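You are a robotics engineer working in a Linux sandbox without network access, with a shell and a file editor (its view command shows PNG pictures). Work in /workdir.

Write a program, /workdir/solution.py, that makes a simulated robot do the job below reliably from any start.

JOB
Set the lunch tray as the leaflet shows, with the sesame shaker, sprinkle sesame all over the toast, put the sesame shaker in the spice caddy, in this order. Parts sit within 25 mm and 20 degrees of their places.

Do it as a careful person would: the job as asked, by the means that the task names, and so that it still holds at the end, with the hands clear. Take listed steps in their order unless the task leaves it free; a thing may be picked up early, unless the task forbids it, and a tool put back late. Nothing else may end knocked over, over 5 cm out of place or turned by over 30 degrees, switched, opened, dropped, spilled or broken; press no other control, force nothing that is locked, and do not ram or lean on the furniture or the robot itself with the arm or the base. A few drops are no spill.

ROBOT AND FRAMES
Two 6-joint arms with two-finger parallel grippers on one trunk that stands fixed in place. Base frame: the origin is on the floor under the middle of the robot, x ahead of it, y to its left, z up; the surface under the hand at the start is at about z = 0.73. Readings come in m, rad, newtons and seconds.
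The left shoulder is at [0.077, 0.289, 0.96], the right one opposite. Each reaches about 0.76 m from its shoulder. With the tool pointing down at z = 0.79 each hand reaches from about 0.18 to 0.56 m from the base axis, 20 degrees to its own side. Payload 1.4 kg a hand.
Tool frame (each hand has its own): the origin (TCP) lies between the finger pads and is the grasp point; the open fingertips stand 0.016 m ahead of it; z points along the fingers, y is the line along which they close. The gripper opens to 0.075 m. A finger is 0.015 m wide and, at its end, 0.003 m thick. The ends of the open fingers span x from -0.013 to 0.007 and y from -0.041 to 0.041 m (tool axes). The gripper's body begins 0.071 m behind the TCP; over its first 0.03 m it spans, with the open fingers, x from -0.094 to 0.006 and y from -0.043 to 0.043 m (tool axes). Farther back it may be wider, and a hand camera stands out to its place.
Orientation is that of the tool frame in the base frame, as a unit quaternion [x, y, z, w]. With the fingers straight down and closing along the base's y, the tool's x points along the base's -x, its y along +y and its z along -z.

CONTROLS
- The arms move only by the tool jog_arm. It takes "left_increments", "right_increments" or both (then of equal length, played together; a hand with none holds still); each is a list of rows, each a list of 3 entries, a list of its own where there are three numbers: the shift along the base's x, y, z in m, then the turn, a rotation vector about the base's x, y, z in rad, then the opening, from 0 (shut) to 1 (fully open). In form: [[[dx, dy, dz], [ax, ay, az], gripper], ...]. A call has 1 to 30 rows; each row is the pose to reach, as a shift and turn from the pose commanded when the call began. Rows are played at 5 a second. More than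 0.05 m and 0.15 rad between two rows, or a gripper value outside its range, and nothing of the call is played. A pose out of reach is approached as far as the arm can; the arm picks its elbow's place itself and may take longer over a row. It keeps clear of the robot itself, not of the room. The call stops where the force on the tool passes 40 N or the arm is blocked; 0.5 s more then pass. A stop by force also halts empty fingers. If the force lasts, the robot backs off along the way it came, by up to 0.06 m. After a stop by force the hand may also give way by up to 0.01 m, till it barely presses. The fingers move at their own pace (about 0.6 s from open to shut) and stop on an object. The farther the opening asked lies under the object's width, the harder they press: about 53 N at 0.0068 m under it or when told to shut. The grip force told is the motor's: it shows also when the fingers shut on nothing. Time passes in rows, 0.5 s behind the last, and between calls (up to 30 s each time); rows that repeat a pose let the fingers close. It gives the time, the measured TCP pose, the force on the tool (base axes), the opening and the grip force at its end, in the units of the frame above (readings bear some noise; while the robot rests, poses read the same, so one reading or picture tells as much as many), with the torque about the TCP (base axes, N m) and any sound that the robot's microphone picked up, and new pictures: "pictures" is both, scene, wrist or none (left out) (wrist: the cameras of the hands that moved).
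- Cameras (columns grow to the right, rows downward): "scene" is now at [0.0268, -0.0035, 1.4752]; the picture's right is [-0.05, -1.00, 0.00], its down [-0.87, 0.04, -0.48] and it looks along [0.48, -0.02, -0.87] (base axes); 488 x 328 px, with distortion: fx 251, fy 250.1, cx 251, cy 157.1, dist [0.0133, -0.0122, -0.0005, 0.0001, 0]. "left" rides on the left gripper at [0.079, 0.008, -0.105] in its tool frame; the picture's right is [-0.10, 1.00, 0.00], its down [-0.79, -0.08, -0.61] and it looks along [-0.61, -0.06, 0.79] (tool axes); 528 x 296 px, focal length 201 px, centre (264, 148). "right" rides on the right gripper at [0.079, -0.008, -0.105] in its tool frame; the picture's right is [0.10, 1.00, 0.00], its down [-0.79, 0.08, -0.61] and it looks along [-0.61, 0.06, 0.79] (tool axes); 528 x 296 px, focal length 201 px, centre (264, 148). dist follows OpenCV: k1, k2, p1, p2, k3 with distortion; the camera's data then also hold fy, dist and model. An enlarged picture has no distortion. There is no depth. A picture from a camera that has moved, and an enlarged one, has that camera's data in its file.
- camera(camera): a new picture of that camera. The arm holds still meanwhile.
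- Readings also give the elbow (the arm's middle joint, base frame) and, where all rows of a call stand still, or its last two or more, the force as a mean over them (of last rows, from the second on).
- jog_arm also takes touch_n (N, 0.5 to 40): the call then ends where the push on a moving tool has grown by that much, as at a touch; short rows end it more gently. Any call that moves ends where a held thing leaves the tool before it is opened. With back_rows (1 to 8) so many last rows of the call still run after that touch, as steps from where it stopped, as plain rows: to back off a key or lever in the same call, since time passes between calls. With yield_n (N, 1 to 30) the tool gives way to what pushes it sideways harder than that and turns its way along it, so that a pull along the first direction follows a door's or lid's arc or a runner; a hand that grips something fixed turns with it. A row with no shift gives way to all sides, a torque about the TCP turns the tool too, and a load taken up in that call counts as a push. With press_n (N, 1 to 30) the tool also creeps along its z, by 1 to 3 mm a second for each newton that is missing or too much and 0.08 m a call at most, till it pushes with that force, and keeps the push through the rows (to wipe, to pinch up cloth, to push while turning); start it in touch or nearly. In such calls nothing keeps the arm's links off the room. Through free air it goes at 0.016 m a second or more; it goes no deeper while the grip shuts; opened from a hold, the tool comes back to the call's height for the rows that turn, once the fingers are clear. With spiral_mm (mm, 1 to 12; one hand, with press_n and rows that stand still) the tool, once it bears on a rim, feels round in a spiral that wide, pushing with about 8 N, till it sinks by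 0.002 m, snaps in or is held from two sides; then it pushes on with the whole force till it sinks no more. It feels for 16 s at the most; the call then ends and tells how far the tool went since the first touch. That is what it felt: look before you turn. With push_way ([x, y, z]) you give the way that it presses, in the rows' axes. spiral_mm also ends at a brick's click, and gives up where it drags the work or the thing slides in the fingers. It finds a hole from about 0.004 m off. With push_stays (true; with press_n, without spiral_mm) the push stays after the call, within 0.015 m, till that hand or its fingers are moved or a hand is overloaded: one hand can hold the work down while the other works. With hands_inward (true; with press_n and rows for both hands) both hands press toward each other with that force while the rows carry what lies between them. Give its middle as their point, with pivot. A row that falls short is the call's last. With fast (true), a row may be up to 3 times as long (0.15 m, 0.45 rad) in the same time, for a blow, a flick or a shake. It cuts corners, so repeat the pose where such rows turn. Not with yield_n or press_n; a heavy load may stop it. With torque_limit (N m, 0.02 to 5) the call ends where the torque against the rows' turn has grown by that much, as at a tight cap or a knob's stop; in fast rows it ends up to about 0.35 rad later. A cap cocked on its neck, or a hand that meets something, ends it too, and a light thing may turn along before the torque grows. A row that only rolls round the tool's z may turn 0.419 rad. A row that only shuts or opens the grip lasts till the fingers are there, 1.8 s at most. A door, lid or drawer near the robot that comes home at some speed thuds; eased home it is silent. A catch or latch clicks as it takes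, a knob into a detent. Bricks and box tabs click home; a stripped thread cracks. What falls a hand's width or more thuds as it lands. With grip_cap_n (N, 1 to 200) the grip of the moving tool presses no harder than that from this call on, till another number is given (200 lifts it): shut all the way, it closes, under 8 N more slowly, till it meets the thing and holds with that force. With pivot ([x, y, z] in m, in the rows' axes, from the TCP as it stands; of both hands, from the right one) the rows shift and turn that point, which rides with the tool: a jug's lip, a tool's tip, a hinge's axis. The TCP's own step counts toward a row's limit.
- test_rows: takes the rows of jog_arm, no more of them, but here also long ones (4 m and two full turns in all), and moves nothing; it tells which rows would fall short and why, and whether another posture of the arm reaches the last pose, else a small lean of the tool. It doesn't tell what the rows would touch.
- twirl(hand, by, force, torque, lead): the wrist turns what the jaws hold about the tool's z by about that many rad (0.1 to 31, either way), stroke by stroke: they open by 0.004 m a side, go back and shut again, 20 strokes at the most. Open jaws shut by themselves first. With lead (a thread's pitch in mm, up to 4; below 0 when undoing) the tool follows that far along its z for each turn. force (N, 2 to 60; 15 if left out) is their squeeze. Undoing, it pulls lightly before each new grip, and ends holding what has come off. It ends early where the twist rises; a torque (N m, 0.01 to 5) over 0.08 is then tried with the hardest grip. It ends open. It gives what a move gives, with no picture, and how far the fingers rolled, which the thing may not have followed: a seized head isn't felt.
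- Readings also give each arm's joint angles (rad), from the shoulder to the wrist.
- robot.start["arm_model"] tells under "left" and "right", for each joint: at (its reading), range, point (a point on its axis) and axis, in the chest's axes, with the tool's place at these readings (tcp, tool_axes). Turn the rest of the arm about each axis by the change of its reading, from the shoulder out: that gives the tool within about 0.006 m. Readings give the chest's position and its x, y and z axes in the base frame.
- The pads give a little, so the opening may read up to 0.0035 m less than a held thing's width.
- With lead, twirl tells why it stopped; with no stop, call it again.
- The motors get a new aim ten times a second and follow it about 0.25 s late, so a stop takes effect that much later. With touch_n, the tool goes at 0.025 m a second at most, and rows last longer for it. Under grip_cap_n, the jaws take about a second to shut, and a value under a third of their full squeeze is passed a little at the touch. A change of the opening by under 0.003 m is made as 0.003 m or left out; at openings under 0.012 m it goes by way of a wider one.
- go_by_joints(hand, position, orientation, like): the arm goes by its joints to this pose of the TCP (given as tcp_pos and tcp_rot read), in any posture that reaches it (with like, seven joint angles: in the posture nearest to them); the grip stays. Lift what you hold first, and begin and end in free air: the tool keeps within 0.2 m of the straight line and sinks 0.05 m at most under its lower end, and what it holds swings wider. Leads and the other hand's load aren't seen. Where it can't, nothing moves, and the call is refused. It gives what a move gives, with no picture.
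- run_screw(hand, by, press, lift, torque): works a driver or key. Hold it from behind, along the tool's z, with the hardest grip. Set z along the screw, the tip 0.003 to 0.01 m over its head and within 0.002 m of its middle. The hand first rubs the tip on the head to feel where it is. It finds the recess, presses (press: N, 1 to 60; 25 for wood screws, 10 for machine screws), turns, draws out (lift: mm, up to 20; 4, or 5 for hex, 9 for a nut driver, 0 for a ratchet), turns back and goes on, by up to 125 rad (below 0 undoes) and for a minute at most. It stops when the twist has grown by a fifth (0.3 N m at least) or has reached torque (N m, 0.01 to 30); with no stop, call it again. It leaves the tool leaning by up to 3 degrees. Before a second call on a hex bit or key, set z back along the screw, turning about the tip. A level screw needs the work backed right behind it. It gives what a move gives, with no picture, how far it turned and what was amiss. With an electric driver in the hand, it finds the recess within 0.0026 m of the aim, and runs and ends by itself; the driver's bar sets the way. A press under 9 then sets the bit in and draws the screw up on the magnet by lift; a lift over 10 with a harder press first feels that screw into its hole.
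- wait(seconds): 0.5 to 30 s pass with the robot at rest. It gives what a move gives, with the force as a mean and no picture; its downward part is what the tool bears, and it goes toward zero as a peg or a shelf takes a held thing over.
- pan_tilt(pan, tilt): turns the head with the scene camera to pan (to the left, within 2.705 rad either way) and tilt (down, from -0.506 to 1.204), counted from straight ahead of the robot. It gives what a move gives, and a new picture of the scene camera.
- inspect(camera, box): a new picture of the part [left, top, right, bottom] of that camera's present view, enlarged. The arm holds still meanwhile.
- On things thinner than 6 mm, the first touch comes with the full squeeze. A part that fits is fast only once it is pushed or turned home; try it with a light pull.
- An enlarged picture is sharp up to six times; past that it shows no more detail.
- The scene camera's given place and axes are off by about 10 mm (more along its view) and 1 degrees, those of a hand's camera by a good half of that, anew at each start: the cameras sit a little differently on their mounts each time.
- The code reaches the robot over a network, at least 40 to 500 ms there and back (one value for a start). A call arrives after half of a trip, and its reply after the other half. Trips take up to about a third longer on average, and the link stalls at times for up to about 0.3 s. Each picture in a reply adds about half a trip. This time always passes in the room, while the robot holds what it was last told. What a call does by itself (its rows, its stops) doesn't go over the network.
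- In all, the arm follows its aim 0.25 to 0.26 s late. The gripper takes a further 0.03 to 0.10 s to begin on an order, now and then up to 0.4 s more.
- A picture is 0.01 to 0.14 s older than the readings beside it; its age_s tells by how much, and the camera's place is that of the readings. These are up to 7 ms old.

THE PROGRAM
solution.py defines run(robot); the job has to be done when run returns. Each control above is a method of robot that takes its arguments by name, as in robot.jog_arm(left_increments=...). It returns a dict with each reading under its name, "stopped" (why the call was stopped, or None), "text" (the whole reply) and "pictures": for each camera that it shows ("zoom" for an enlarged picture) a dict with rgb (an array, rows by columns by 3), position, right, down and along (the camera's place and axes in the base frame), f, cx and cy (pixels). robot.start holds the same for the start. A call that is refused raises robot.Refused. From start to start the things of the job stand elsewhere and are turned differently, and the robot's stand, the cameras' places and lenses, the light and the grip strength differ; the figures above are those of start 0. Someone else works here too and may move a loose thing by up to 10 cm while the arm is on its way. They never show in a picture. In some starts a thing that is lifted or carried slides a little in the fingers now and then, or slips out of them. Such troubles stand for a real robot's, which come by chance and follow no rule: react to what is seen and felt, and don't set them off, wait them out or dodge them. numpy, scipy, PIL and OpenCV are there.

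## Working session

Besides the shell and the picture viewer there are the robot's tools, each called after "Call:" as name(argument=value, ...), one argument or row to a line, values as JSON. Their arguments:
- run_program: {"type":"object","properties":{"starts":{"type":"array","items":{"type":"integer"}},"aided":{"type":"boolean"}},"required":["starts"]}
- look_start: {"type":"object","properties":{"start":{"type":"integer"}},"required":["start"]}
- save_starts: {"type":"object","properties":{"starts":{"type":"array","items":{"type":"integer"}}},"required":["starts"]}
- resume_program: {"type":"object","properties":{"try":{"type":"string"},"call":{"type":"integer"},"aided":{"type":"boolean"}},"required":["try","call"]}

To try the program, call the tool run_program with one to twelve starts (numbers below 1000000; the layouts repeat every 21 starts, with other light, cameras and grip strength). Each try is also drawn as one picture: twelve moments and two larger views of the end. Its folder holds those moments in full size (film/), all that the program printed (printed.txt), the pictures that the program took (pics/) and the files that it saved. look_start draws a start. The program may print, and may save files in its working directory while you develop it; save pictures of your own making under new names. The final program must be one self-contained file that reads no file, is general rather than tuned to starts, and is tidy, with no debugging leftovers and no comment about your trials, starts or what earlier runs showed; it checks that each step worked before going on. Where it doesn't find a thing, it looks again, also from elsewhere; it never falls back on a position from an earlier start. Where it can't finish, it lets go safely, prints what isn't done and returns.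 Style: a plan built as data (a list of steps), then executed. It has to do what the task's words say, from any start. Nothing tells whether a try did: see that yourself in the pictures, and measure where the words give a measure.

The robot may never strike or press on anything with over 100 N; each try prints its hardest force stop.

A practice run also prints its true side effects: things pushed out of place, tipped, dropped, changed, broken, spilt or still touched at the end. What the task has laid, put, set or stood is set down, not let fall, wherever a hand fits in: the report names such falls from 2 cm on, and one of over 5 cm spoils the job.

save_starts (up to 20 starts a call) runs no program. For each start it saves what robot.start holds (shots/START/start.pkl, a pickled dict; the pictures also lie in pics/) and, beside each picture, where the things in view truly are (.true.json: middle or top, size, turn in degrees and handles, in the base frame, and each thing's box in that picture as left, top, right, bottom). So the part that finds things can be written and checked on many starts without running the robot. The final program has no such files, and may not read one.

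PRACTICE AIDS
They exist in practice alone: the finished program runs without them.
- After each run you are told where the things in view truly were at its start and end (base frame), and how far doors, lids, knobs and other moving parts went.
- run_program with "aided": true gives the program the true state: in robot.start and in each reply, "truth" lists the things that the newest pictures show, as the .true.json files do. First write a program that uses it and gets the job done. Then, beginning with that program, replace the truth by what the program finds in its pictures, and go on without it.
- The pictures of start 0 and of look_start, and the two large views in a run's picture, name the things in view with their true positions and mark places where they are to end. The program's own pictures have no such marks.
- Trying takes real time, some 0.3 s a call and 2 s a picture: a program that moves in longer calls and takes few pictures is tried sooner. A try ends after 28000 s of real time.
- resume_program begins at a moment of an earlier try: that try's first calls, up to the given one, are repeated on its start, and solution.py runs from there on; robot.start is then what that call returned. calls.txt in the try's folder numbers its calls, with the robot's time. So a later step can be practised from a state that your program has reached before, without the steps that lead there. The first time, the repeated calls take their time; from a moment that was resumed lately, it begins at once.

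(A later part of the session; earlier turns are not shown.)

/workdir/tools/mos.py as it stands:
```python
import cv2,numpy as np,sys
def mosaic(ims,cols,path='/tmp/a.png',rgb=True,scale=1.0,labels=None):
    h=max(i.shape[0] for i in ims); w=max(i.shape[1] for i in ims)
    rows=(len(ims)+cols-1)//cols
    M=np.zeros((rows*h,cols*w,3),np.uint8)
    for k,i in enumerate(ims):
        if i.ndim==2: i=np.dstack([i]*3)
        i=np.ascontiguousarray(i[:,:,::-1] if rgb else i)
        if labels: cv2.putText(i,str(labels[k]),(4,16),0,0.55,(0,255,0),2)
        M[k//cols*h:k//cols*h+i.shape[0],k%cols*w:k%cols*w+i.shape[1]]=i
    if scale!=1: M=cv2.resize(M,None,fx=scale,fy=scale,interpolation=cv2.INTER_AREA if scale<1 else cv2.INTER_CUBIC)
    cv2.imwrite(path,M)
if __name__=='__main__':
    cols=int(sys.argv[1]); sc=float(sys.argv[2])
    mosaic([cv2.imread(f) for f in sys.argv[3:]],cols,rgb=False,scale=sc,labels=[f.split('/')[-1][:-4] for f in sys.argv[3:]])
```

```bash
cd /workdir; cat src/c_vision.py; cat dev/log.py
```

```text
# ---------------------------------------------------------------- pictures

TRAY_HUE = np.array([1.0, 0.81, 0.29])
MAP_CELL = 0.005
NEAR = 0.13  # edges that are nearer to a camera are measured in steps of more than a pixel


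class View:
    """A picture with its pinhole camera; the camera's frame has x right, y down and z along."""

    def __init__(self, picture, gains=(1.0, 1.0, 1.0), pose=None):
        self.rgb = np.minimum(picture["rgb"] * np.float32(gains), 255)
        self.given = frame(picture["position"], Rotation.from_matrix(
            np.c_[picture["right"], picture["down"], picture["along"]]).as_matrix())
        self.pose = self.given if pose is None else pose
        self.f, self.centre = picture["f"], np.array([picture["cx"], picture["cy"]]) - 0.5
        self.size = np.array(self.rgb.shape[1::-1])
        self.blocked = np.zeros(self.rgb.shape[:2], np.float32)
        self.layers = {}

    def local(self, points):
        return (np.asarray(points) - self.pose[:3, 3]) @ self.pose[:3, :3]

    def project(self, points):
        p = self.local(points)
        return self.f * p[..., :2] / np.maximum(p[..., 2:], 1e-3) + self.centre

    def rays(self, pixels):
        p = (np.asarray(pixels, float) - self.centre) / self.f
        return unit(np.concatenate([p, np.ones_like(p[..., :1])], -1) @ self.pose[:3, :3].T)

    def on_level(self, pixels, z):
        rays = self.rays(pixels)
        return self.pose[:3, 3] + rays * ((z - self.pose[2, 3]) / rays[..., 2:])

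    def mask(self, points, margin=0):
        """Where the convex hull of the points lies in the picture."""
        mask = np.zeros(self.rgb.shape[:2], np.uint8)
        points = points[self.local(points)[:, 2] > 0.01]
        if len(points) > 2:
            hull = cv2.convexHull(np.round(self.project(points)).astype(np.int32))
            cv2.fillConvexPoly(mask, hull, 1)
            if margin:
                cv2.polylines(mask, [hull], True, 1, 2 * margin)
        return mask.astype(np.float32)

    def block(self, points, margin=3):
        self.blocked = np.maximum(self.blocked, self.mask(points, margin))

    def layer(self, colour):
        """How much each pixel is of that colour, from 0 to 1."""
        if not self.layers:
            r, g, b = np.moveaxis(cv2.GaussianBlur(self.rgb, (0, 0), 0.6) + 3.0, -1, 0)
            gr, br = g / r, b / r
            wood = (abs(gr - 0.70) < 0.05) & (abs(br - 0.42) < 0.08)
            hue = (g - b) / np.maximum(r - b, 1)
            level, tint = (np.median(r[wood]), np.median(hue[wood])) if wood.mean() > 0.02 else (150.0, 0.49)
            m = self.layers
            m["blue"] = ramp(br, 0.85, 1.1) * ramp(b / g, 1.06, 1.22) * ramp(b, 30, 50)
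            m["purple"] = ramp(b / g, 1.12, 1.35) * ramp(gr, 0.95, 0.82) * ramp(br, 0.7, 0.9)
            m["green"] = ramp(gr, 0.92, 1.2) * ramp(g / b, 1.1, 1.25)
            m["pale"] = ramp(br, 0.53, 0.72) * ramp(r / level, 0.4, 0.55) * ramp(gr, 0.72, 0.8) * (1 - m["green"])
            m["yellow"] = ramp(gr - br, 0.37, 0.47) * ramp(gr, 0.70, 0.75) * ramp(gr, 1.1, 1.02)
            glare = ramp(r, 225, 250)
            m["orange"] = ramp(gr - 0.1 * glare, 0.63, 0.56) * ramp(br - 0.1 * glare, 0.32, 0.22) * ramp(gr - br, 0.17, 0.25)
            m["red"] = ramp(gr, 0.56, 0.42) * ramp(gr - br, 0.27, 0.19) * ramp(br, 0.7, 0.55)
            m["rosy"] = ramp(gr, 0.78, 0.62)
            m["walnut"] = ramp(tint - hue, 0.015, 0.075) * ramp(r / level, 1.1, 0.9) * ramp(gr, 0.45, 0.52) * ramp(br, 0.7, 0.6)
            m["moss"] = ramp(gr, 0.8, 1.05) * ramp(g / b, 1.1, 1.25) * ramp(r / level, 0.85, 0.6)
            m["collar"] = np.max([m["green"], m["moss"], ramp(np.maximum(r, g) / level, 0.25, 0.15)], 0)
            m["glass"] = ramp(br + 1.2 * gr, 1.44, 1.64) * ramp(r, 250, 220)
            m["crumb"] = 1 - m["pale"]
            m["carton"] = np.minimum(m["pale"] + m["blue"], 1)
            m["cup"] = np.minimum(m["pale"] + m["purple"], 1)
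        return self.layers[colour]

    def plan_view(self, image, z, corner, shape, cell):
        """The image as it would lie on the level z: rows along the base's y, columns along its x."""
        k = np.array([[self.f, 0, self.centre[0]], [0, self.f, self.centre[1]], [0, 0, 1]])
        plane = np.c_[[cell, 0, 0], [0, cell, 0], np.r_[corner, z] - self.pose[:3, 3]]
        return cv2.warpPerspective(image, k @ self.pose[:3, :3].T @ plane, tuple(shape),
                                   flags=cv2.INTER_LINEAR | cv2.WARP_INVERSE_MAP)


def sample(image, pixels, outside=0.0):
    pixels = np.asarray(pixels, np.float32)
    flat = pixels.reshape(-1, pixels.shape[-2], 2)
    values = cv2.remap(image, flat, None, cv2.INTER_LINEAR, borderValue=outside)
    return values.reshape(pixels.shape[:-1] + image.shape[2:])


def stitch(tiles):
    """One picture from enlarged parts of one camera's view."""
    f = tiles[0]["f"]
    spans = np.array([np.array([-t["cx"], -t["cy"], t["rgb"].shape[1] - t["cx"], t["rgb"].shape[0] - t["cy"]])
                      * f / t["f"] for t in tiles])
    low = spans[:, :2].min(0)
    size = (spans[:, 2:].max(0) - low).astype(int)
    rgb = np.zeros((size[1], size[0], 3), np.uint8)
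    for t in tiles:
        k = f / t["f"]
        move = np.array([[k, 0, k * (0.5 - t["cx"]) - low[0] - 0.5], [0, k, k * (0.5 - t["cy"]) - low[1] - 0.5]])
        cv2.warpAffine(t["rgb"], move, tuple(size), rgb, cv2.INTER_LINEAR, cv2.BORDER_TRANSPARENT)
    return dict(tiles[0], rgb=rgb, f=f, cx=-low[0], cy=-low[1])


def white_balance(picture):
    """Gains that give the tray its usual hue."""
    rgb = picture["rgb"].reshape(-1, 3).astype(float) + 1
    hue = rgb / rgb[:, :1]
    tray = (hue[:, 1] - hue[:, 2] > 0.44) & (abs(hue[:, 1] - 0.81) < 0.1) & (rgb[:, 0] > 100) & (rgb[:, 0] < 250)
    return TRAY_HUE / np.median(hue[tray], 0) if tray.sum() > 500 else np.ones(3)


def table_top(view, known):
    """The known map of the table with what a view adds to it: rows along the base's y, columns along its x."""
    bare = np.uint8((view.layer("glass") < 0.05) & (view.blocked == 0))
    bare = cv2.morphologyEx(bare, cv2.MORPH_OPEN, np.ones((int(view.f / 20),) * 2))
    edges, _ = cv2.findContours(bare, cv2.RETR_EXTERNAL, cv2.CHAIN_APPROX_SIMPLE)
    wood = cv2.fillPoly(np.zeros_like(bare), [max(edges, key=cv2.contourArea)], 1)
    plan = view.plan_view(wood, TABLE, TABLE_LOW, ((TABLE_HIGH - TABLE_LOW) / MAP_CELL).astype(int), MAP_CELL)
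    inland = cv2.dilate(cv2.erode(plan, np.ones((21, 21))), np.ones((17, 17)))  # without the legs and the edge
    top = np.maximum(inland, known).astype(np.float32)
    return cv2.fillConvexPoly(top, cv2.convexHull(cv2.findNonZero(top)), 1) if top.any() else top


def on_table(top, points):
    return sample(top, (points[..., :2] - TABLE_LOW) / MAP_CELL) > 0.5


def specks(plan):
    """Where a picture of the toast shows small spots that are darker or bluer than what is round them."""
    smooth = cv2.GaussianBlur(plan, (0, 0), 0.8)
    ground = cv2.medianBlur(np.clip(smooth, 0, 255).astype(np.uint8), 13).astype(np.float32)
    contrast = np.maximum(ground[..., 0] - smooth[..., 0], smooth[..., 2] - ground[..., 2]) / (ground[..., 0] + 10)
    return np.argwhere((contrast > 0.1) & (contrast == cv2.dilate(contrast, np.ones((3, 3)))))[:, ::-1]


def sticks_out(view, milk):
    """Whether a straw is seen to stand in the milk's hole."""
    leans = np.linspace(-0.2, 0.2, 17)
    ways = grid(leans, leans, [1.0])[:, None] * np.linspace(0.008, 0.045, 12)[:, None]
    return sample(view.layer("rosy"), view.project(apply(milk, ways + MILK_TOP * UP))).mean(1).max() > 0.55


def detect(view, name, low, high, z, yaws=None):
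    """How well the best upright pose of a thing with its middle between two corners matches, and that pose."""
    shape = SHAPES[name]
    radius = max(np.linalg.norm(points[:, :2], axis=1).max() for _, _, points in shape.probes)
    cell = 0.005 if radius > 0.15 else 0.0025
    reach = int(radius / cell) + 2
    corner = np.asarray(low) - reach * cell
    size = ((np.asarray(high) - low) / cell).astype(int) + 2 * reach + 1
    free = 1 - view.blocked
    plans = [[view.plan_view(image, z + points[0, 2], corner, size, cell) for image in (view.layer(colour) * free, free)]
             for colour, _, points in shape.probes]
    if yaws is None:
        yaws = [0.0] if shape.period is None else np.arange(0, shape.period, 2.0 / reach)
    best = (-np.inf, None)
    for yaw in yaws:
        total = 0.0
        for (plan, shown), (_, weight, points) in zip(plans, shape.probes):
            cells = np.round(points @ about(2, yaw).T / cell).astype(int) + reach
            kernel = np.zeros((2 * reach + 1,) * 2, np.float32)
            np.add.at(kernel, (cells[:, 1], cells[:, 0]), 1 / len(points))
            match, share = (cv2.matchTemplate(image, kernel, cv2.TM_CCORR) for image in (plan, shown))
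            total = total + weight * match / np.maximum(0.8 * share + 0.2, 0.6 if weight > 0 else 0.0)
        _, score, _, at = cv2.minMaxLoc(total)
        if score > best[0]:
            best = (score, frame(np.r_[low + np.array(at) * cell, z], about(2, yaw)))
    return best


def outline(view, points, spacing=5.0, most=70):
    """Points on the seen edge of a convex body, with their outward directions in the picture."""
    points = points[view.local(points)[:, 2] > 0.02]
    if len(points) < 3:
        return np.zeros((0, 3)), np.zeros((0, 2))
    pixels = view.project(points)
    ring = cv2.convexHull(pixels.astype(np.float32), returnPoints=False).ravel()
    ahead = np.roll(ring, -1)
    steps = pixels[ahead] - pixels[ring]
    lengths = np.linalg.norm(steps, axis=1) + 1e-9
    ends = np.cumsum(lengths)
    along = np.linspace(0, ends[-1], int(np.clip(ends[-1] / spacing, 16, 1500)), endpoint=False)
    k = np.searchsorted(ends, along, "right")
    share = 1 - (ends[k] - along) / lengths[k]
    found = points[ring[k]] + share[:, None] * (points[ahead[k]] - points[ring[k]])
    normals = steps[k] @ [[0, -1], [1, 0]] / lengths[k, None]
    pixels = view.project(found)
    inside = np.flatnonzero(np.all((pixels > 4) & (pixels < view.size - 5), 1))
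    inside = inside[::len(inside) // most + 1]
    return found[inside], normals[inside]


def visible_edges(view, poses, names):
    """(name, colour, points, normals) of each outline, without what the robot or a nearer thing hides."""
    edges, hidden = [], view.blocked
    order = sorted(poses, key=lambda n: np.inf if n == "tray" else np.linalg.norm(
        apply(poses[n], SHAPES[n].points).mean(0) - view.pose[:3, 3]))
    for name in order:
        for colour, points in SHAPES[name].outlines if name in names else []:
            found, normals = outline(view, apply(poses[name], points))
            if len(found):
                free = sample(hidden, view.project(found)) < 0.5
                if free.sum() > 3:
                    edges.append((name, colour, found[free], normals[free]))
        if SHAPES[name].hides:
            hidden = np.maximum(hidden, view.mask(apply(poses[name], SHAPES[name].points), 2))
    return edges


def find_edges(view, colour, points, normals, reach):
    """How far out along each normal the colour ends (pixels), and how clearly."""
    steps = np.arange(-reach - 3, reach + 3.1, 0.5)
    pixels = view.project(points)
    profile = sample(view.layer(colour), pixels[:, None] + steps[:, None] * normals[:, None])
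    drop = (profile[:, 1:-11] + profile[:, 3:-9] - profile[:, 9:-3] - profile[:, 11:-1]) / 2
    k = np.argmax(drop * np.exp(-0.5 * (steps[6:-6] / reach) ** 2), 1)
    offset, clarity = steps[6:-6][k], drop[np.arange(len(k)), k]
    fine = np.arange(-3, 3.1, 0.5)
    rgb = sample(view.rgb, pixels[:, None] + (offset[:, None] + fine)[..., None] * normals[:, None])
    change = rgb[:, -3:].mean(1) - rgb[:, :3].mean(1)
    slope = np.maximum(np.einsum("nkc,nc->nk", np.diff(rgb, axis=1), change), 0) ** 2
    offset = offset + slope @ (fine[1:] - 0.25) / (slope.sum(1) + 1e-9)
    return offset, clarity * (sample(view.blocked, pixels + offset[:, None] * normals, 1.0) < 0.5)


def align(view, poses, span):
    """Turns the view's camera by up to span (rad) so that the known things lie on their edges."""
    edges = visible_edges(view, poses, [n for n in poses if n != "leaflet"])
    steps = np.linspace(-span, span, 2 * int(span / 0.012) + 1)
    turns = grid(steps, steps, steps[::3] - steps[::3].mean())
    matrices, score = turn(turns), -2.0 * np.sum((turns / span) ** 2, 1)
    for _, colour, points, normals in edges:
        p = view.local(points[::2]) @ matrices
        pixels = view.f * p[..., :2] / np.maximum(p[..., 2:], 1e-3) + view.centre
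        layer = cv2.GaussianBlur(view.layer(colour), (0, 0), 1.5)
        seen = sample(view.blocked, pixels, 1.0) < 0.5
        score += (seen * (sample(layer, pixels - 3 * normals[::2]) - sample(layer, pixels + 3 * normals[::2]))).sum(1)
    view.pose = view.pose @ frame(rotation=matrices[np.argmax(score)])


def slid(view, name, pose, tool):
    """The pose of a held thing that suits a view best, where it may have slid down and swung between the fingers."""
    drops = np.arange(-0.012, HOLDS[name].slide + 0.008, 0.001)
    best = (-np.inf, pose)
    for swing in np.linspace(-0.48, 0.48, 17):
        swung = tool @ frame(rotation=about(1, swing)) @ inverse(tool) @ pose
        score = -0.12 * ramp(abs(swing), 0.0, 0.03) - 0.2 * abs(swing) - 0.04 * ramp(abs(drops), 0.0, 0.005)
        for colour, points in SHAPES[name].outlines:
            found, normals = outline(view, apply(swung, points), 2.0, 100)
            if len(found):
                pixels, layer = view.project(found - drops[:, None, None] * UP), view.layer(colour)
                contrast = sample(layer, pixels - 2 * normals) - sample(layer, pixels + 2 * normals)
                score += np.mean((sample(view.blocked, pixels, 1.0) < 0.5) * (contrast - 0.1), 1)
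        if score.max() > best[0]:
            best = (score.max(), shifted(swung, -drops[np.argmax(score)] * UP))
    return best[1]


def fit(view, poses, spreads, camera=None, reaches=(8, 5, 3, 2, 2)):
    """Moves the things, and the camera if it has a prior, till the outlines lie on the picture's edges.

    spreads gives, for each thing to use, how far its pose may be off (the covariance of a twist);
    camera is (expected pose, 6 x 6 covariance). Returns the new poses, the share of each outline that
    was found and the number of its points in view, and the information that the picture gave on the camera.
    """
    poses, first, names = dict(poses), dict(poses), list(spreads)
    column = {name: 6 + 6 * k for k, name in enumerate(names)}
    size = 6 + 6 * len(names)
    prior = block_diag(np.zeros((6, 6)), *[np.linalg.inv(spreads[name]) for name in names])
    expected, trust = (view.pose, np.eye(6) * 1e14) if camera is None else (camera[0], np.linalg.inv(camera[1]))
    for reach in reaches:
        blocks, seen = [], {name: np.zeros(2) for name in names}
        for name, colour, points, normals in visible_edges(view, poses, names):
            p = view.local(points)
            scale = np.clip(NEAR / p[:, 2:], 1, 3)
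            offset, clarity = find_edges(view, colour, points, normals * scale, reach)
            seen[name] += np.sum((clarity > 0.25) & (abs(offset) < 1.5)), len(points)
            pull = np.c_[normals, -np.sum(normals * p[:, :2], 1) / p[:, 2]] @ view.pose[:3, :3].T
            pull *= view.f / p[:, 2:] / scale
            rows = np.zeros((len(points), size))
            rows[:, :6] = -np.c_[pull, np.cross(points - view.pose[:3, 3], pull)]
            rows[:, column[name]:column[name] + 6] = np.c_[pull, np.cross(points - poses[name][:3, 3], pull)]
            blocks.append((rows, offset, ramp(clarity, 0.15, 0.45)))
        back = prior @ np.concatenate([np.zeros(6)] + [gap(poses[n], first[n]) for n in names])
        step = np.zeros(size)
        for tolerance in (reach, reach / 2, reach / 3, reach / 4):
            normal, right = prior.copy(), back.copy()
            for rows, offset, weight in blocks:
                weight = weight / (1 + ((offset - rows @ step) / max(tolerance, 0.7)) ** 2) ** 2
                mean, share = weight @ rows, 1 / (weight.sum() + 10.0)  # blur widens a whole outline alike
                normal += rows.T @ (rows * weight[:, None]) - share * np.outer(mean, mean)
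                right += rows.T @ (offset * weight) - share * mean * (weight @ offset)
            shown = normal[:6, :6] - normal[:6, 6:] @ np.linalg.solve(normal[6:, 6:], normal[6:, :6])
            normal[:6, :6] += trust
            right[:6] += trust @ gap(view.pose, expected)
            step = np.linalg.solve(normal, right)
        view.pose = nudged(view.pose, step[:6])
        for name in names:
            poses[name] = nudged(poses[name], step[column[name]:column[name] + 6])
    return poses, {name: (hits / max(count, 1), count) for name, (hits, count) in seen.items()}, shown



# ---------------------------------------------------------------- things that have fallen

def evidence(view, name, poses, top):
    """For each of a thing's looks, how much each pixel tells for it or against it; known things tell nothing."""
    def masks(names, margin):
        return [view.mask(apply(poses[other], SHAPES[other].points), margin) for other in names if other in poses]

    beyond = ~on_table(top, view.on_level(np.indices(view.size).T, TABLE))
    margin = int(view.f / 250) + 1
    known = np.max([view.blocked, beyond, *masks(set(SHAPES) - {"tray", "caddy", "plate", "toast"}, margin)], 0)
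    china = np.clip(sum(masks(["plate"], margin)) - sum(masks(["toast"], 0)), 0, 1)
    return [np.interp(view.layer(colour), (0, 1), weights) * (1 - known) * (1 - china * (colour not in ("red", "blue", "moss")))
            for colour, weights, _ in FALLS[name].looks]


def likely_points(view, name, poses, top):
    """The points of the table where a view shows most of a thing's colour, and little of it round about."""
    size = view.f * FALLS[name].length / np.linalg.norm(view.pose[:3, 3] - view.on_level(view.centre, TABLE))
    shown = np.maximum(evidence(view, name, poses, top), 0).sum(0)
    blobs = cv2.GaussianBlur(shown, (0, 0), size / 4) - cv2.GaussianBlur(shown, (0, 0), size / 2)
    peaks = np.argwhere(blobs == cv2.dilate(blobs, np.ones((int(size), int(size)))))
    return view.on_level(peaks[np.argsort(-blobs[tuple(peaks.T)])[:3], ::-1], TABLE + FALLS[name].radius)


def best_pose(views, name, point, poses, top):
    """How well a thing near a point matches some views, about 1 at best, and in which pose, lying or not."""
    fall = FALLS[name]
    sights = [(view, image * (np.linalg.norm(point - view.pose[:3, 3]) / view.f) ** 2, points[::4])
              for view in views for image, (_, _, points) in zip(evidence(view, name, poses, top), fall.looks)]

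    def pose_of(x):
        rotation = about(2, x[3]) @ about(1, x[4])
        foot = point[:2] + x[:2] - rotation[:2, 2] * fall.length / 2
        return frame(np.r_[foot, TABLE + x[2] - np.min(sights[0][2] @ rotation[2])], rotation)

    def misfit(x):
        pose, area = pose_of(x), 0.0
        for view, image, points in sights:
            hull = cv2.convexHull(np.round(view.project(apply(pose, points))).astype(np.int32))
            (u0, v0), (u1, v1) = np.clip([hull.min((0, 1)), hull.max((0, 1)) + 1], 0, view.size)
            if u1 > u0 and v1 > v0:
                mask = cv2.fillConvexPoly(np.zeros((v1 - v0, u1 - u0), np.float32), hull - [u0, v0], 1)
                area += np.sum(image[v0:v1, u0:u1] * mask)
        return x[2] - area / (2 * fall.radius * fall.length * len(views))

    bounds = [(-0.05, 0.05), (-0.05, 0.05), (0.0, 0.04), (-4.0, 4.0), (0.0, 2.2)]
    result = differential_evolution(misfit, bounds, strategy="rand1bin", maxiter=150, popsize=12, tol=0.005,
                                    mutation=(0.3, 0.8), recombination=0.9, seed=0, polish=False)
    return -result.fun, pose_of(result.x)

# ---- dev logging (not part of the final program)
import pickle,sys,traceback,time
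NAMES={'tray':'lunch tray','plate':'toast plate','bowl':'goulash bowl','salad':'sprout salad dish','milk':'small milk pack','mandarin':'mandarin','jelly':'grape jelly cup','spoon':'school spoon','straw':'drinking straw','shaker':'sesame shaker','caddy':'caddy','toast':'honey toast','fallen shaker':'sesame shaker','fallen straw':'drinking straw','fallen milk':'small milk pack','fallen jelly':'grape jelly cup'}
np.set_printoptions(precision=1,suppress=True,linewidth=200)
LOG=open('log.txt','w'); STATE={'n':0,'truth':{},'pic':0,'clock':0}
def log(*a): print('[%d]'%STATE['n'],*a,file=LOG,flush=True)
def _tr(r):
    for t in r.get('truth',None) or []:
        old=STATE['truth'].get(t['name']); STATE['truth'][t['name']]=t
        if old and t['name']!='honey toast' and NAMES.get(STATE.get('last'))!=t['name']:
            a,b=(np.array(x.get('centre',x.get('top'))) for x in (old,t))
            if np.linalg.norm(a-b)>0.005: log('  MOVED',t['name'],a*1000,'->',b*1000,'tilt',t.get('tilt'),'yaw',old.get('yaw'),t.get('yaw'))
T0=time.time(); WATCH=3000
class Watchdog(BaseException): pass
class Spy:
    def __init__(s,robot):
        s.r=robot; s.start=robot.start; s.Refused=robot.Refused; _tr(robot.start)
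        if not all(h in s.start.get('pictures',{}) for h in SIDE):
            rs={h:robot.camera(camera=h) for h in SIDE}; s.start={**s.start,**rs['left'],'pictures':{h:rs[h]['pictures'][h] for h in SIDE}}
    def __getattr__(s,k):
        f=getattr(s.r,k)
        def g(**kw):
            if time.time()-T0>WATCH: log('WATCHDOG'); raise Watchdog()
            r=f(**kw); STATE['n']+=1; STATE['reply']=r; _tr(r)
            for h in SIDE:
                if h+'_force' in r: STATE[h]=np.array(r[h+'_force'])
            extra=[l for l in r.get('text','').split('\n') if not l.startswith(('left_','right_','clock','chest','head','left joints','right joints'))]
            if k not in('inspect','camera','pan_tilt','test_rows') and (extra or r.get('stopped')): log('  !',k,r.get('stopped'),' | '.join(extra)[:300])
            return r
        return g
def truth_of(n):
    t=STATE['truth'].get(NAMES.get(n))
    return '' if not t else 'TRUE %s z0 %s tilt %s yaw %s'%(t.get('centre',t.get('top')),t.get('foot_top_z',[0])[0],t.get('tilt'),t.get('yaw'))
def overlay(view,poses,tag):
    im=np.clip(view.rgb,0,255).astype(np.uint8); im[view.blocked>0]=im[view.blocked>0]//4*3
    for name,col,pts,nrm in visible_edges(view,poses,list(poses)):
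        for u in view.project(pts): cv2.circle(im,tuple(np.round(u*16).astype(int)),12,(0,255,255),-1,cv2.LINE_AA,4)
    cv2.putText(im,'%d %s'%(STATE['n'],tag),(4,28),0,0.45,(255,0,255),1,cv2.LINE_AA)
    cv2.imwrite('v%03d.jpg'%STATE['n'],im[...,::-1],[1,88])
def wrap_after(owner,name,after,before=None):
    f=getattr(owner,name) if not isinstance(owner,dict) else owner[name]
    def g(*a,**k):
        if before: before(*a,**k)
        out=f(*a,**k)
        if after: after(out,*a,**k)
        return out
    if isinstance(owner,dict): owner[name]=g
    else: setattr(owner,name,g)
G=globals()
def _ti(self,*a): Exception.__init__(self,*a); log('TROUBLE',str(self))
Trouble.__init__=_ti
def _hv(out,w,arm,box=None): STATE['view']=out; STATE['before']=arm.tool; STATE['fits']=[]
wrap_after(World,'hand_view',_hv)
def _fit(out,*a,**k): STATE.setdefault('fits',[]).append(out)
wrap_after(G,'fit',_fit)
_look0=World.look
def _look(w,arm,target=None):
    try: return _look0(w,arm,target)
    finally:
        d=gap(STATE['before'],arm.tool)*1000; n=arm.held or target; s=''; seen={}
        for f in STATE['fits']: seen.update(f[1])
        if n in w.poses: s='%s pos %s tilt %.1f %s'%(n,w.poses[n][:3,3]*1000,np.degrees(tilt_of(w.poses[n])),truth_of(n))
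        log('look',arm.hand[0],target,'d',d.round().astype(int),' '.join('%s %.2f/%d'%(k[:3],*v) for k,v in seen.items() if v[1]),'|',s)
        overlay(STATE['view'],w.shaped(),str(n))
World.look=_look
def _se(out,w,arm):
    m=STATE['fits'][-1][0]['milk']; st=arm.tool@inverse(arm.grip); v=STATE['view']
    cv2.imwrite('e%03d.png'%STATE['n'],cv2.getRectSubPix(np.clip(v.rgb,0,255).astype(np.uint8),(140,140),tuple(v.project(apply(m,[0,0,MILK_TOP]))))[...,::-1])
    t=STATE['truth'].get(NAMES['straw'])
    log('end',out[0]*1000,'read z %.1f seen z %.1f'%((st-w.poses['milk'])[2,3]*1000-72,(st-m)[2,3]*1000-72),'F',STATE[arm.hand],t and 'true z %.0f tilt %s'%(t['foot_top_z'][0]*1000-806,t['tilt']))
wrap_after(G,'straw_end',_se)
wrap_after(G,'enter_hole',lambda out,*a: log('ENTER',out))
wrap_after(G,'sticks_out',lambda out,*a: log('sticks_out',out))
def _scan(out,w,view,names,camera=None):
    pickle.dump(dict(jpg=cv2.imencode('.jpg',np.clip(view.rgb,0,255).astype(np.uint8),[1,97])[1],blocked=np.packbits(view.blocked>0),pose=view.pose,f=view.f,centre=view.centre,poses=dict(w.poses),truth=dict(STATE['truth']),missing=set(w.missing)),open('s%03d.pkl'%STATE['n'],'wb'))
    log('scan missing',w.missing or '',' '.join('%s%.2f'%(k[:3],v) for k,v in STATE.pop('sc',{}).items())); overlay(view,{k:v for k,v in w.poses.items() if k in SHAPES},'scan')
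wrap_after(World,'scan',_scan)
def _det(out,view,name,*a,**k): STATE.setdefault('sc',{})[name]=out[0]
wrap_after(G,'detect',_det)
def _reach(out,arm,tool,*a,**k):
    e=gap(arm.tool,tool)*1000
    if np.linalg.norm(e[:3])>2.5 or abs(STATE[arm.hand]).max()>7: log('  reach err',e,'F',STATE[arm.hand])
wrap_after(Arm,'reach',_reach)
def _fing(out,arm,opening,force=200):
  if not 0.005<opening<0.011 or arm.squeeze>0.3: log('  fingers %.3f'%opening,'width %.4f'%arm.width,'grip',STATE['reply'][arm.hand+'_grip_force'],'F',STATE[arm.hand])
wrap_after(Arm,'fingers',_fing)
def _mount(out,view,tool,width): log('mount',None if out is None else gap(inverse(tool)@view.given,out)*1000)
wrap_after(G,'fit_mount',_mount)
def _take(w,name,c): STATE['last']=None; log('TAKE',name,c.arm.hand,'tilt %.0f'%(180-np.degrees(tilt_of(c.grip))),'at',c.grip[:3,3]*1000,'cock',rotvec(c.cock[:3,:3]).round(2).tolist(),'cost %.1f'%c.cost,'cpu %.0f'%time.process_time())
wrap_after(G,'grasp',None,_take)
def _hov(w,arm,*a,**k): STATE['last']=arm.held
wrap_after(G,'hover',None,_hov)
wrap_after(G,'choose_relay',lambda out,*a,**k: log('RELAY',None if out is None else out[:3,3]*1000))
wrap_after(G,'carry_route',lambda out,*a,**k: STATE.__setitem__('way',out))
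wrap_after(G,'travel',lambda out,w,arm,g: out and log('  travel heights',(STATE['way'][2]-TABLE)*1000,'cost %.2f'%STATE['way'][0]))
def _specks(out,plan):
    im=np.clip(plan,0,255).astype(np.uint8); raw=im.copy()
    for u in out: im[u[1],u[0]]=(0,255,255)
    cv2.imwrite('t%03d.png'%STATE['n'],np.hstack([raw,im])[...,::-1]); STATE['specks']=out
wrap_after(G,'specks',_specks)
def _bare(out,w):
    t=w.poses['toast']; s=STATE['specks']*0.0006+t[:2,3]-0.1; s=s[np.linalg.norm(s-w.poses['plate'][:2,3],axis=1)<0.083]
    on=(abs((s-t[:2,3])@t[:2,:2])<[0.058,0.052]).all(1); old=STATE.get('seeds'); STATE['seeds']=s; txt=''
    log('seeds',out,'n',len(s),'on',on.sum(),txt)
wrap_after(World,'seed_counts',_bare)
def _cl(out,*a): STATE['cl']=out
wrap_after(G,'cleared',_cl)
def _dose(out,w,arm,way,spots,tips):
    log('  dose spots',spots,'tips',np.degrees(tips),'way',np.degrees(way),'mouth',((apply(STATE['cl'][1:],[MOUTH])[:,0,2]-w.poses['toast'][2,3]-0.02)*1000).round())
wrap_after(G,'dose',_dose)
def _bp(out,views,name,point,poses,top):
    pose=out[1]; log('best_pose',len(views),'%.2f'%out[0],apply(pose,FALLS[name].length/2*UP)*1000,'tilt %.0f head %.0f'%(np.degrees(tilt_of(pose)),np.degrees(np.arctan2(pose[1,2],pose[0,2]))),truth_of(name))
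    if len(views)>1:
        ims=[]
        for v in views:
            u=v.project(point); k=v.f/np.linalg.norm(point-v.pose[:3,3])*0.17; im=np.clip(v.rgb,0,255).astype(np.uint8)
            im=cv2.resize(cv2.getRectSubPix(im,(int(k),int(k)),tuple(u)),(260,260))
            for _,_,pts in FALLS[name].looks: cv2.polylines(im,[cv2.convexHull(np.int32((v.project(apply(pose,pts))-u)*260/int(k)+130))],True,(0,255,255),1)
            ims.append(im)
        cv2.imwrite('f%03d.jpg'%STATE['n'],np.hstack(ims)[...,::-1])
        pickle.dump(dict(views=[dict(jpg=cv2.imencode('.jpg',np.clip(v.rgb,0,255).astype(np.uint8),[1,97])[1],blocked=np.packbits(v.blocked>0),pose=v.pose,f=v.f,centre=v.centre) for v in views],name=name,point=point,poses=dict(poses),top=top,truth=dict(STATE['truth'])),open('f%03d.pkl'%STATE['n'],'wb'))
wrap_after(G,'best_pose',_bp)
def _slid(out,view,name,pose,tool):
    g=gap(pose,out)
    if np.linalg.norm(g)>0.004: log('  SLID',name,'dz %.0f swing %.0f'%(((out@inverse(pose)@tool)-tool)[2,3]*1000,np.degrees(g[3:]@tool[:3,1])))
wrap_after(G,'slid',_slid)
wrap_after(G,'sits_firmly',lambda out,*a: out or log('  NOT FIRM'))
wrap_after(G,'lower_by_touch',None,lambda w,arm: log('BY TOUCH',arm.held,'width %.4f'%arm.width,arm.tool[:3,3]*1000))
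wrap_after(G,'let_go',None,lambda w,arm,name,pose: log('  let go',name,arm.tool[:3,3]*1000,'F',STATE[arm.hand]))
wrap_after(G,'in_the_way',lambda out,*a: log('IN THE WAY',out))
_att0=attempt
def attempt(action,world,*a):
    def act(*b):
        try: action(*b)
        except Trouble: raise
        except Exception: log('TROUBLE CRASH',traceback.format_exc()[-700:]); raise
    return _att0(act,world,*a)
_run0=run
def run(robot):
    try: _run0(Spy(robot))
    except Watchdog: print('watchdog')
    except Exception: print(traceback.format_exc()[-600:])
    log('END cpu %.0f'%time.process_time())
    T=STATE['truth']
    if 'lunch tray' in T:
        t=T['lunch tray']; y=np.radians(t['yaw']); y=np.radians(-125)+wrap(y+np.radians(125),np.pi); tr=frame(t['centre'],about(2,y))
        log('FINAL',' '.join('%s%s'%(s.thing[:3],((apply(inverse(tr),T[NAMES[s.thing]]['centre'])-s.place)[:2]*1000).round().astype(int)) for s in LEAFLET if s.anchor=='tray' and NAMES[s.thing] in T))
```

```bash
cd /workdir; ls runs | grep 060; grep -n -E 'scan|TAKE|TROUBLE|MOVED|!|RELAY' runs/060_start149/log.txt | cut -c1-220 | head -50
```

```text
060_start147
060_start148
060_start149
060_start150
060_start151
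060_start152
060_start153
060_start154
060_start155
060_start156
060_start157
060_start158
1:[10] scan missing  tra0.58 lea0.87 pla0.92 toa0.84 bow0.62 mil0.95 jel0.83 man0.98 sal0.94 spo1.00 str0.86 sha0.62 cad0.81
2:[10] scan missing  tra0.78 lea0.92 pla0.96 toa0.80 bow0.72 mil0.95 jel0.83 man0.98 sal0.99 spo1.00 str0.84 sha0.66 cad0.81
11:[28] TAKE plate left tilt 17 at [-1.  93.7 23.8] cock [0.0, 0.0, 0.0] cost 0.5 cpu 5
14:[36]   MOVED toast plate [321. 273. 740.] -> [326. 273. 740.] tilt 0 yaw -89.0 -86.0
23:[60] scan missing  tra0.72 lea0.92 pla0.97 toa0.81 bow0.69 mil0.91 jel0.83 man0.98 sal0.99 spo1.00 str0.84 sha0.61 cad0.81
24:[60] TAKE bowl right tilt 11 at [ 26.7 -48.2  59.9] cock [0.0, 0.0, 0.0] cost 0.3 cpu 7
28:[70]   MOVED goulash bowl [ 268. -385.  758.] -> [ 272. -388.  758.] tilt 0 yaw -12.0 -14.0
38:[96] scan missing  tra0.71 lea0.92 pla0.98 toa0.81 bow0.73 mil0.92 jel0.82 man0.98 sal0.98 spo1.00 str0.84 sha0.62 cad0.81
39:[96] TAKE salad right tilt 21 at [-40.6  13.3  38.7] cock [0.0, 0.0, 0.0] cost 0.3 cpu 9
50:[131] scan missing  tra0.70 lea0.92 pla0.89 toa0.81 bow0.74 mil0.92 jel0.82 man0.98 sal0.99 spo1.00 str0.84 sha0.66 cad0.81
51:[131] TAKE milk right tilt 0 at [-1.  0. 52.] cock [0.0, 0.0, 0.0] cost 0.6 cpu 11
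53:[134]   MOVED small milk pack [ 407. -497.  766.] -> [ 335. -471.  766.] tilt 0 yaw -64.0 -66.0
54:[135] TROUBLE the milk isn't where it was
56:[143] scan missing  tra0.69 lea0.92 pla0.88 toa0.81 bow0.70 mil0.95 jel0.81 man0.98 sal0.98 spo1.00 str0.84 sha0.64 cad0.83
57:[143] TAKE milk right tilt 0 at [-1.  0. 52.] cock [0.0, 0.0, 0.0] cost 0.6 cpu 13
71:[178] scan missing  tra0.71 lea0.92 pla0.88 toa0.81 bow0.71 mil1.03 jel0.81 man0.98 sal0.99 spo1.00 str0.84 sha0.63 cad0.80
72:[178] TAKE straw right tilt 24 at [ -2.5   0.7 111.2] cock [0.0, 0.0, 0.0] cost 1.2 cpu 17
89:[247] scan missing  tra0.70 lea0.92 pla0.89 toa0.81 bow0.71 mil0.86 jel0.83 man0.98 sal0.99 spo1.00 sha0.64 cad0.81
90:[247] TAKE mandarin right tilt 24 at [ 1.   0.6 26. ] cock [0.0, 0.0, 0.0] cost 0.9 cpu 20
103:[281] scan missing  tra0.66 lea0.92 pla0.89 toa0.81 bow0.74 mil0.87 jel0.83 man0.98 sal0.98 spo1.00 sha0.66 cad0.80
104:[281] TAKE jelly right tilt 24 at [-1.1  1.8 34.3] cock [0.0, 0.0, 0.0] cost 1.2 cpu 23
118:[318] scan missing  tra0.67 lea0.92 pla0.84 toa0.81 bow0.73 mil0.89 jel0.96 man0.99 sal0.97 spo1.00 sha0.63 cad0.82
119:[318] TAKE spoon right tilt 12 at [-9.3  0.  16.9] cock [0.0, 0.0, 0.0] cost 1.9 cpu 26
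132:[356] scan missing  tra0.69 lea0.92 pla0.84 toa0.81 bow0.71 mil0.88 jel0.93 man0.99 sal0.98 spo0.96 sha0.67 cad0.82
133:[356] RELAY [380. 200. 730.]
134:[356] TAKE shaker left tilt 0 at [ 0.5  0.9 54. ] cock [0.0, 0.0, 0.0] cost 0.1 cpu 44
148:[394] scan missing  tra0.70 lea0.92 pla0.84 toa0.81 bow0.70 mil0.88 jel0.93 man0.99 sal0.99 spo0.93 sha0.63 cad0.80
149:[394] TAKE shaker left tilt 52 at [-0.2  0.9 54. ] cock [0.0, 0.0, 0.0] cost 5.8 cpu 48
192:[530] scan missing  tra0.71 lea0.92 pla0.84 toa0.81 bow0.70 mil0.86 jel0.95 man0.99 sal0.99 spo0.93 sha0.60 cad0.80
193:[530] TAKE shaker left tilt 52 at [-0.5  0.8 54. ] cock [0.0, 0.0, 0.0] cost 5.8 cpu 58
201:[546] TROUBLE no way to carry the shaker to the toast
204:[554] scan missing  tra0.73 lea0.92 pla0.84 toa0.81 bow0.70 mil0.88 jel0.93 man0.99 sal0.99 spo0.95 cad0.80
208:[558] TROUBLE no way to carry the shaker to the toast
215:[574] scan missing {'shaker'} tra0.67 lea0.92 pla0.84 toa0.81 bow0.71 mil0.88 jel0.93 man0.99 sal0.98 spo0.95 cad0.85
222:[583] RELAY [560.  80. 730.]
223:[583] TAKE fallen shaker left tilt 17 at [ 6.  -0.6 29.2] cock [0.0, 0.0, 0.0] cost 1.3 cpu 72
224:[586] TROUBLE the fallen shaker isn't where it was
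227:[594] scan missing {'shaker'} tra0.67 lea0.92 pla0.84 toa0.81 bow0.70 mil0.86 jel0.93 man0.99 sal0.99 spo0.97 cad0.84
234:[603] RELAY [580.  20. 730.]
235:[603] TAKE fallen shaker left tilt 21 at [ 6.4 -0.6 29.4] cock [0.0, 0.0, 0.0] cost 1.8 cpu 81
239:[610]   MOVED school lunch leaflet [720.  -1. 863.] -> [728.  -1. 863.] tilt 0 yaw -84.0 -86.0
242:[614] TROUBLE the fingers didn't close on the fallen shaker
244:[622] scan missing {'shaker'} tra0.70 lea0.88 pla0.85 toa0.81 bow0.70 mil0.88 jel0.93 man0.99 sal0.97 spo0.97 cad0.81
251:[631] RELAY [580.  20. 730.]
252:[631] TAKE fallen shaker left tilt 21 at [-5.6 -0.6 29.4] cock [0.0, 0.0, 0.0] cost 2.1 cpu 90
253:[634] TROUBLE the fallen shaker isn't where it was
256:[642] scan missing {'shaker'} tra0.66 lea0.88 pla0.84 toa0.81 bow0.70 mil0.89 jel0.93 man0.99 sal0.98 spo0.94 cad0.81
263:[651] RELAY [560.  80. 730.]
264:[651] TAKE fallen shaker left tilt 17 at [ 6.  -0.6 29.2] cock [0.0, 0.0, 0.0] cost 1.5 cpu 100
267:[658]   MOVED school lunch leaflet [729.  -1. 863.] -> [737.   0. 863.] tilt 0 yaw -86.0 -87.0
```

```bash
cd /workdir; cat > /tmp/ty.py <<'E'
import pickle,glob,sys,numpy as np
for f in sorted(glob.glob('runs/%s/s*.pkl'%sys.argv[1]),key=lambda f:int(f.split('/s')[-1][:-4]))[:int(sys.argv[2])]:
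    d=pickle.load(open(f,'rb')); t=d['poses'].get('tray'); l=d['poses'].get('leaflet')
    print(f, None if t is None else (t[:2,3].round(3), np.degrees(np.arctan2(t[1,0],t[0,0])).round()), d['truth']['lunch tray']['yaw'], None if l is None else np.degrees(np.arctan2(l[1,0],l[0,0])).round())
E
python3 /tmp/ty.py 060_start149 5; python3 - <<'E'
import json,glob
for s in range(0,21):
    for f in glob.glob('/workdir/shots/%d/pics/*scene*.true.json'%s):
        T=json.load(open(f)); T=T if isinstance(T,list) else T.get('things',T)
        print(s,[(t['name'][:8],t.get('centre'),t.get('yaw')) for t in T if 'tray' in t['name'] or 'leaflet' in t['name']])
E
```

```text
runs/060_start149/s010.pkl (array([ 0.358, -0.099]), np.float64(88.0)) -92.0 -90.0
runs/060_start149/s060.pkl (array([ 0.358, -0.099]), np.float64(88.0)) -92.0 -90.0
runs/060_start149/s096.pkl (array([ 0.358, -0.099]), np.float64(88.0)) -92.0 -90.0
runs/060_start149/s131.pkl (array([ 0.358, -0.099]), np.float64(88.0)) -92.0 -90.0
runs/060_start149/s143.pkl (array([ 0.358, -0.099]), np.float64(88.0)) -92.0 -90.0
0 [('lunch tr', [0.417, -0.001, 0.738], -80.0)]
1 [('lunch tr', [0.356, 0.016, 0.738], 91.0), ('school l', [0.71, 0.065, 0.863], -81.0)]
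2 [('lunch tr', [0.376, -0.103, 0.738], -92.0)]
3 [('lunch tr', [0.423, 0.075, 0.738], -5.0)]
4 [('lunch tr', [0.389, -0.055, 0.738], -88.0)]
5 [('lunch tr', [0.289, 0.044, 0.738], -89.0)]
6 [('lunch tr', [0.475, 0.045, 0.738], -90.0)]
7 [('lunch tr', [0.376, 0.003, 0.738], -88.0), ('school l', [0.724, 0.024, 0.863], -94.0)]
8 [('lunch tr', [0.376, -0.029, 0.738], -90.0)]
9 [('lunch tr', [0.355, -0.095, 0.738], -91.0)]
10 [('lunch tr', [0.421, 0.058, 0.738], -90.0)]
11 [('lunch tr', [0.414, 0.049, 0.738], 178.0)]
12 [('lunch tr', [0.479, -0.001, 0.738], -90.0)]
13 [('lunch tr', [0.414, -0.006, 0.738], -83.0)]
14 [('lunch tr', [0.428, -0.021, 0.738], -3.0)]
15 [('lunch tr', [0.422, -0.061, 0.738], -87.0)]
16 [('lunch tr', [0.467, -0.063, 0.738], -91.0)]
17 [('lunch tr', [0.437, -0.002, 0.738], -93.0)]
18 [('lunch tr', [0.44, 0.08, 0.738], -91.0), ('school l', [0.716, 0.163, 0.863], -94.0)]
19 [('lunch tr', [0.343, -0.016, 0.738], -93.0)]
```

```bash
cd /workdir; ls runs/060_start149 | head -30; ls runs/060_start149/pics | head; python3 tools/mos.py 1 1.0 runs/060_start149/v010.jpg; cat tools/dv.py | head -60; cat tools/lay.py
```

```text
calls.txt
e231.png
e233.png
e236.png
f583.jpg
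f583.pkl
f603.jpg
f603.pkl
f631.jpg
f631.pkl
f651.jpg
f651.pkl
f679.jpg
f679.pkl
f699.jpg
f699.pkl
f727.jpg
f727.pkl
f755.jpg
f755.pkl
f775.jpg
f775.pkl
f804.jpg
f804.pkl
f824.jpg
f824.pkl
f855.jpg
f855.pkl
f877.jpg
f877.pkl
000_left.json
000_left.png
000_right.json
000_right.png
000_scene.json
000_scene.png
006_scene.json
006_scene.png
007_zoom.json
007_zoom.png
import sys,glob,pickle,time
sys.path[:0]=['/workdir/tools']
from mos import mosaic
import os
for _f in sorted(glob.glob('/workdir/src/*.py')): exec(compile(open(_f).read(),_f,'exec'))
np.set_printoptions(precision=3,suppress=True,linewidth=170)
NAMES={'tray':'lunch tray','plate':'toast plate','bowl':'goulash bowl','salad':'sprout salad dish','milk':'small milk pack','mandarin':'mandarin','jelly':'grape jelly cup','spoon':'school spoon','straw':'drinking straw','shaker':'sesame shaker','caddy':'caddy'}
def true_poses(T):
    P={}
    for k,n in NAMES.items():
        if n in T:
            t=T[n]; c=t.get('centre',t.get('top')); z=t['foot_top_z'][0] if 'foot_top_z' in t else 0.73
            P[k]=frame([c[0],c[1],z],about(2,np.radians(t['yaw'])))
    return P
def draw(view,poses,scale=1):
    im=np.clip(view.rgb,0,255).astype(np.uint8); im[view.blocked>0]//=2
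    im=cv2.resize(im,None,fx=scale,fy=scale,interpolation=cv2.INTER_CUBIC)
    for name,col,pts,nrm in visible_edges(view,poses,list(poses)):
        for u in view.project(pts): cv2.circle(im,tuple(np.round(((u+0.5)*scale-0.5)*16).astype(int)),16,(0,255,255),-1,cv2.LINE_AA,4)
    return im
def tool_of(r,h): return frame(r[h+'_tcp_pos'],Rotation.from_quat(r[h+'_tcp_rot']).as_matrix())
def q_of(r,h): return np.delete(r[h+'_joint angles'],2)
def block_hand(v,mount,width):
    keep=v.pose; v.pose=mount
    for s in (-1,1):
        c=finger_corners(width,s)
        for k in range(3): v.block(c[4*k:4*k+8],3)
    v.block(BODY_CORNERS,3); v.pose=keep
def load_scan(f):
    d=pickle.load(open(f,'rb')); rgb=cv2.imdecode(d['jpg'],1); P=d['pose']
    v=View(dict(rgb=rgb,position=P[:3,3],right=P[:3,0],down=P[:3,1],along=P[:3,2],f=d['f'],cx=d['centre'][0]+0.5,cy=d['centre'][1]+0.5))
    v.blocked=np.unpackbits(d['blocked'])[:rgb.shape[0]*rgb.shape[1]].reshape(rgb.shape[:2]).astype(np.float32)
    return v,d
exec(open('/workdir/tools/dv.py').read())
import json
class R: pass
def layout(i):
    T={}
    for k in (i,105+i,126+i):
      for f in glob.glob(f'/workdir/shots/{k}/pics/*.true.json'):
        j=json.load(open(f)); j=j if isinstance(j,list) else j.get('things',j)
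        for t in j: T[t['name']]=t
    if i<10: T.update(pickle.load(open(f'/workdir/runs/007_start{i}/survey.pkl','rb'))['T'])
    return T
def setup(i,noise=0.0,seed=0):
    T=layout(i); P=true_poses(T); r=R(); r.start=pickle.load(open(f'/workdir/shots/{i}/start.pkl','rb'))
    arms=[Arm(r,h) for h in SIDE]; rng=np.random.default_rng(seed)
    for a in arms: a.errors=noise*rng.normal(size=24)*np.r_[[0.0057]*3,[0.009]*3,ERROR_SPREAD[6:18],np.zeros(6)]
    y=yaw_of(P['tray']); y=y if abs(wrap(y+np.radians(125)))<np.pi/2 else y+np.pi
    P['tray']=frame(P['tray'][:3,3],about(2,y)); P['robot']=frame([0,0,TABLE])
    P['toast']=P['plate']@frame(rotation=about(2,np.pi/2))
    P['rest']=P['spoon']; P['holder']=P['straw']
    if 'caddy' not in P: P['caddy']=frame([0.55,0.40,TABLE],about(2,-np.pi/2))
    if 'shaker' not in P: P['shaker']=shifted(P['caddy'],[0,-0.12,0])
    P['caddy'][2,3]=TABLE
    t=T.get('school lunch leaflet')
    P['leaflet']=frame([t['centre'][0]-0.095,t['centre'][1],TABLE],about(2,np.radians(t['yaw']))) if t else pickle.load(open('/workdir/dev/leaflets.pkl','rb'))[i]
    return P,arms
def laid(P):
    P=dict(P)
    for s in PLAN[:7]+PLAN[8:9]: P[s.thing]=P[s.anchor]@frame(s.place)
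    P['toast']=P['plate']@frame(rotation=about(2,0.4))
    return P
```

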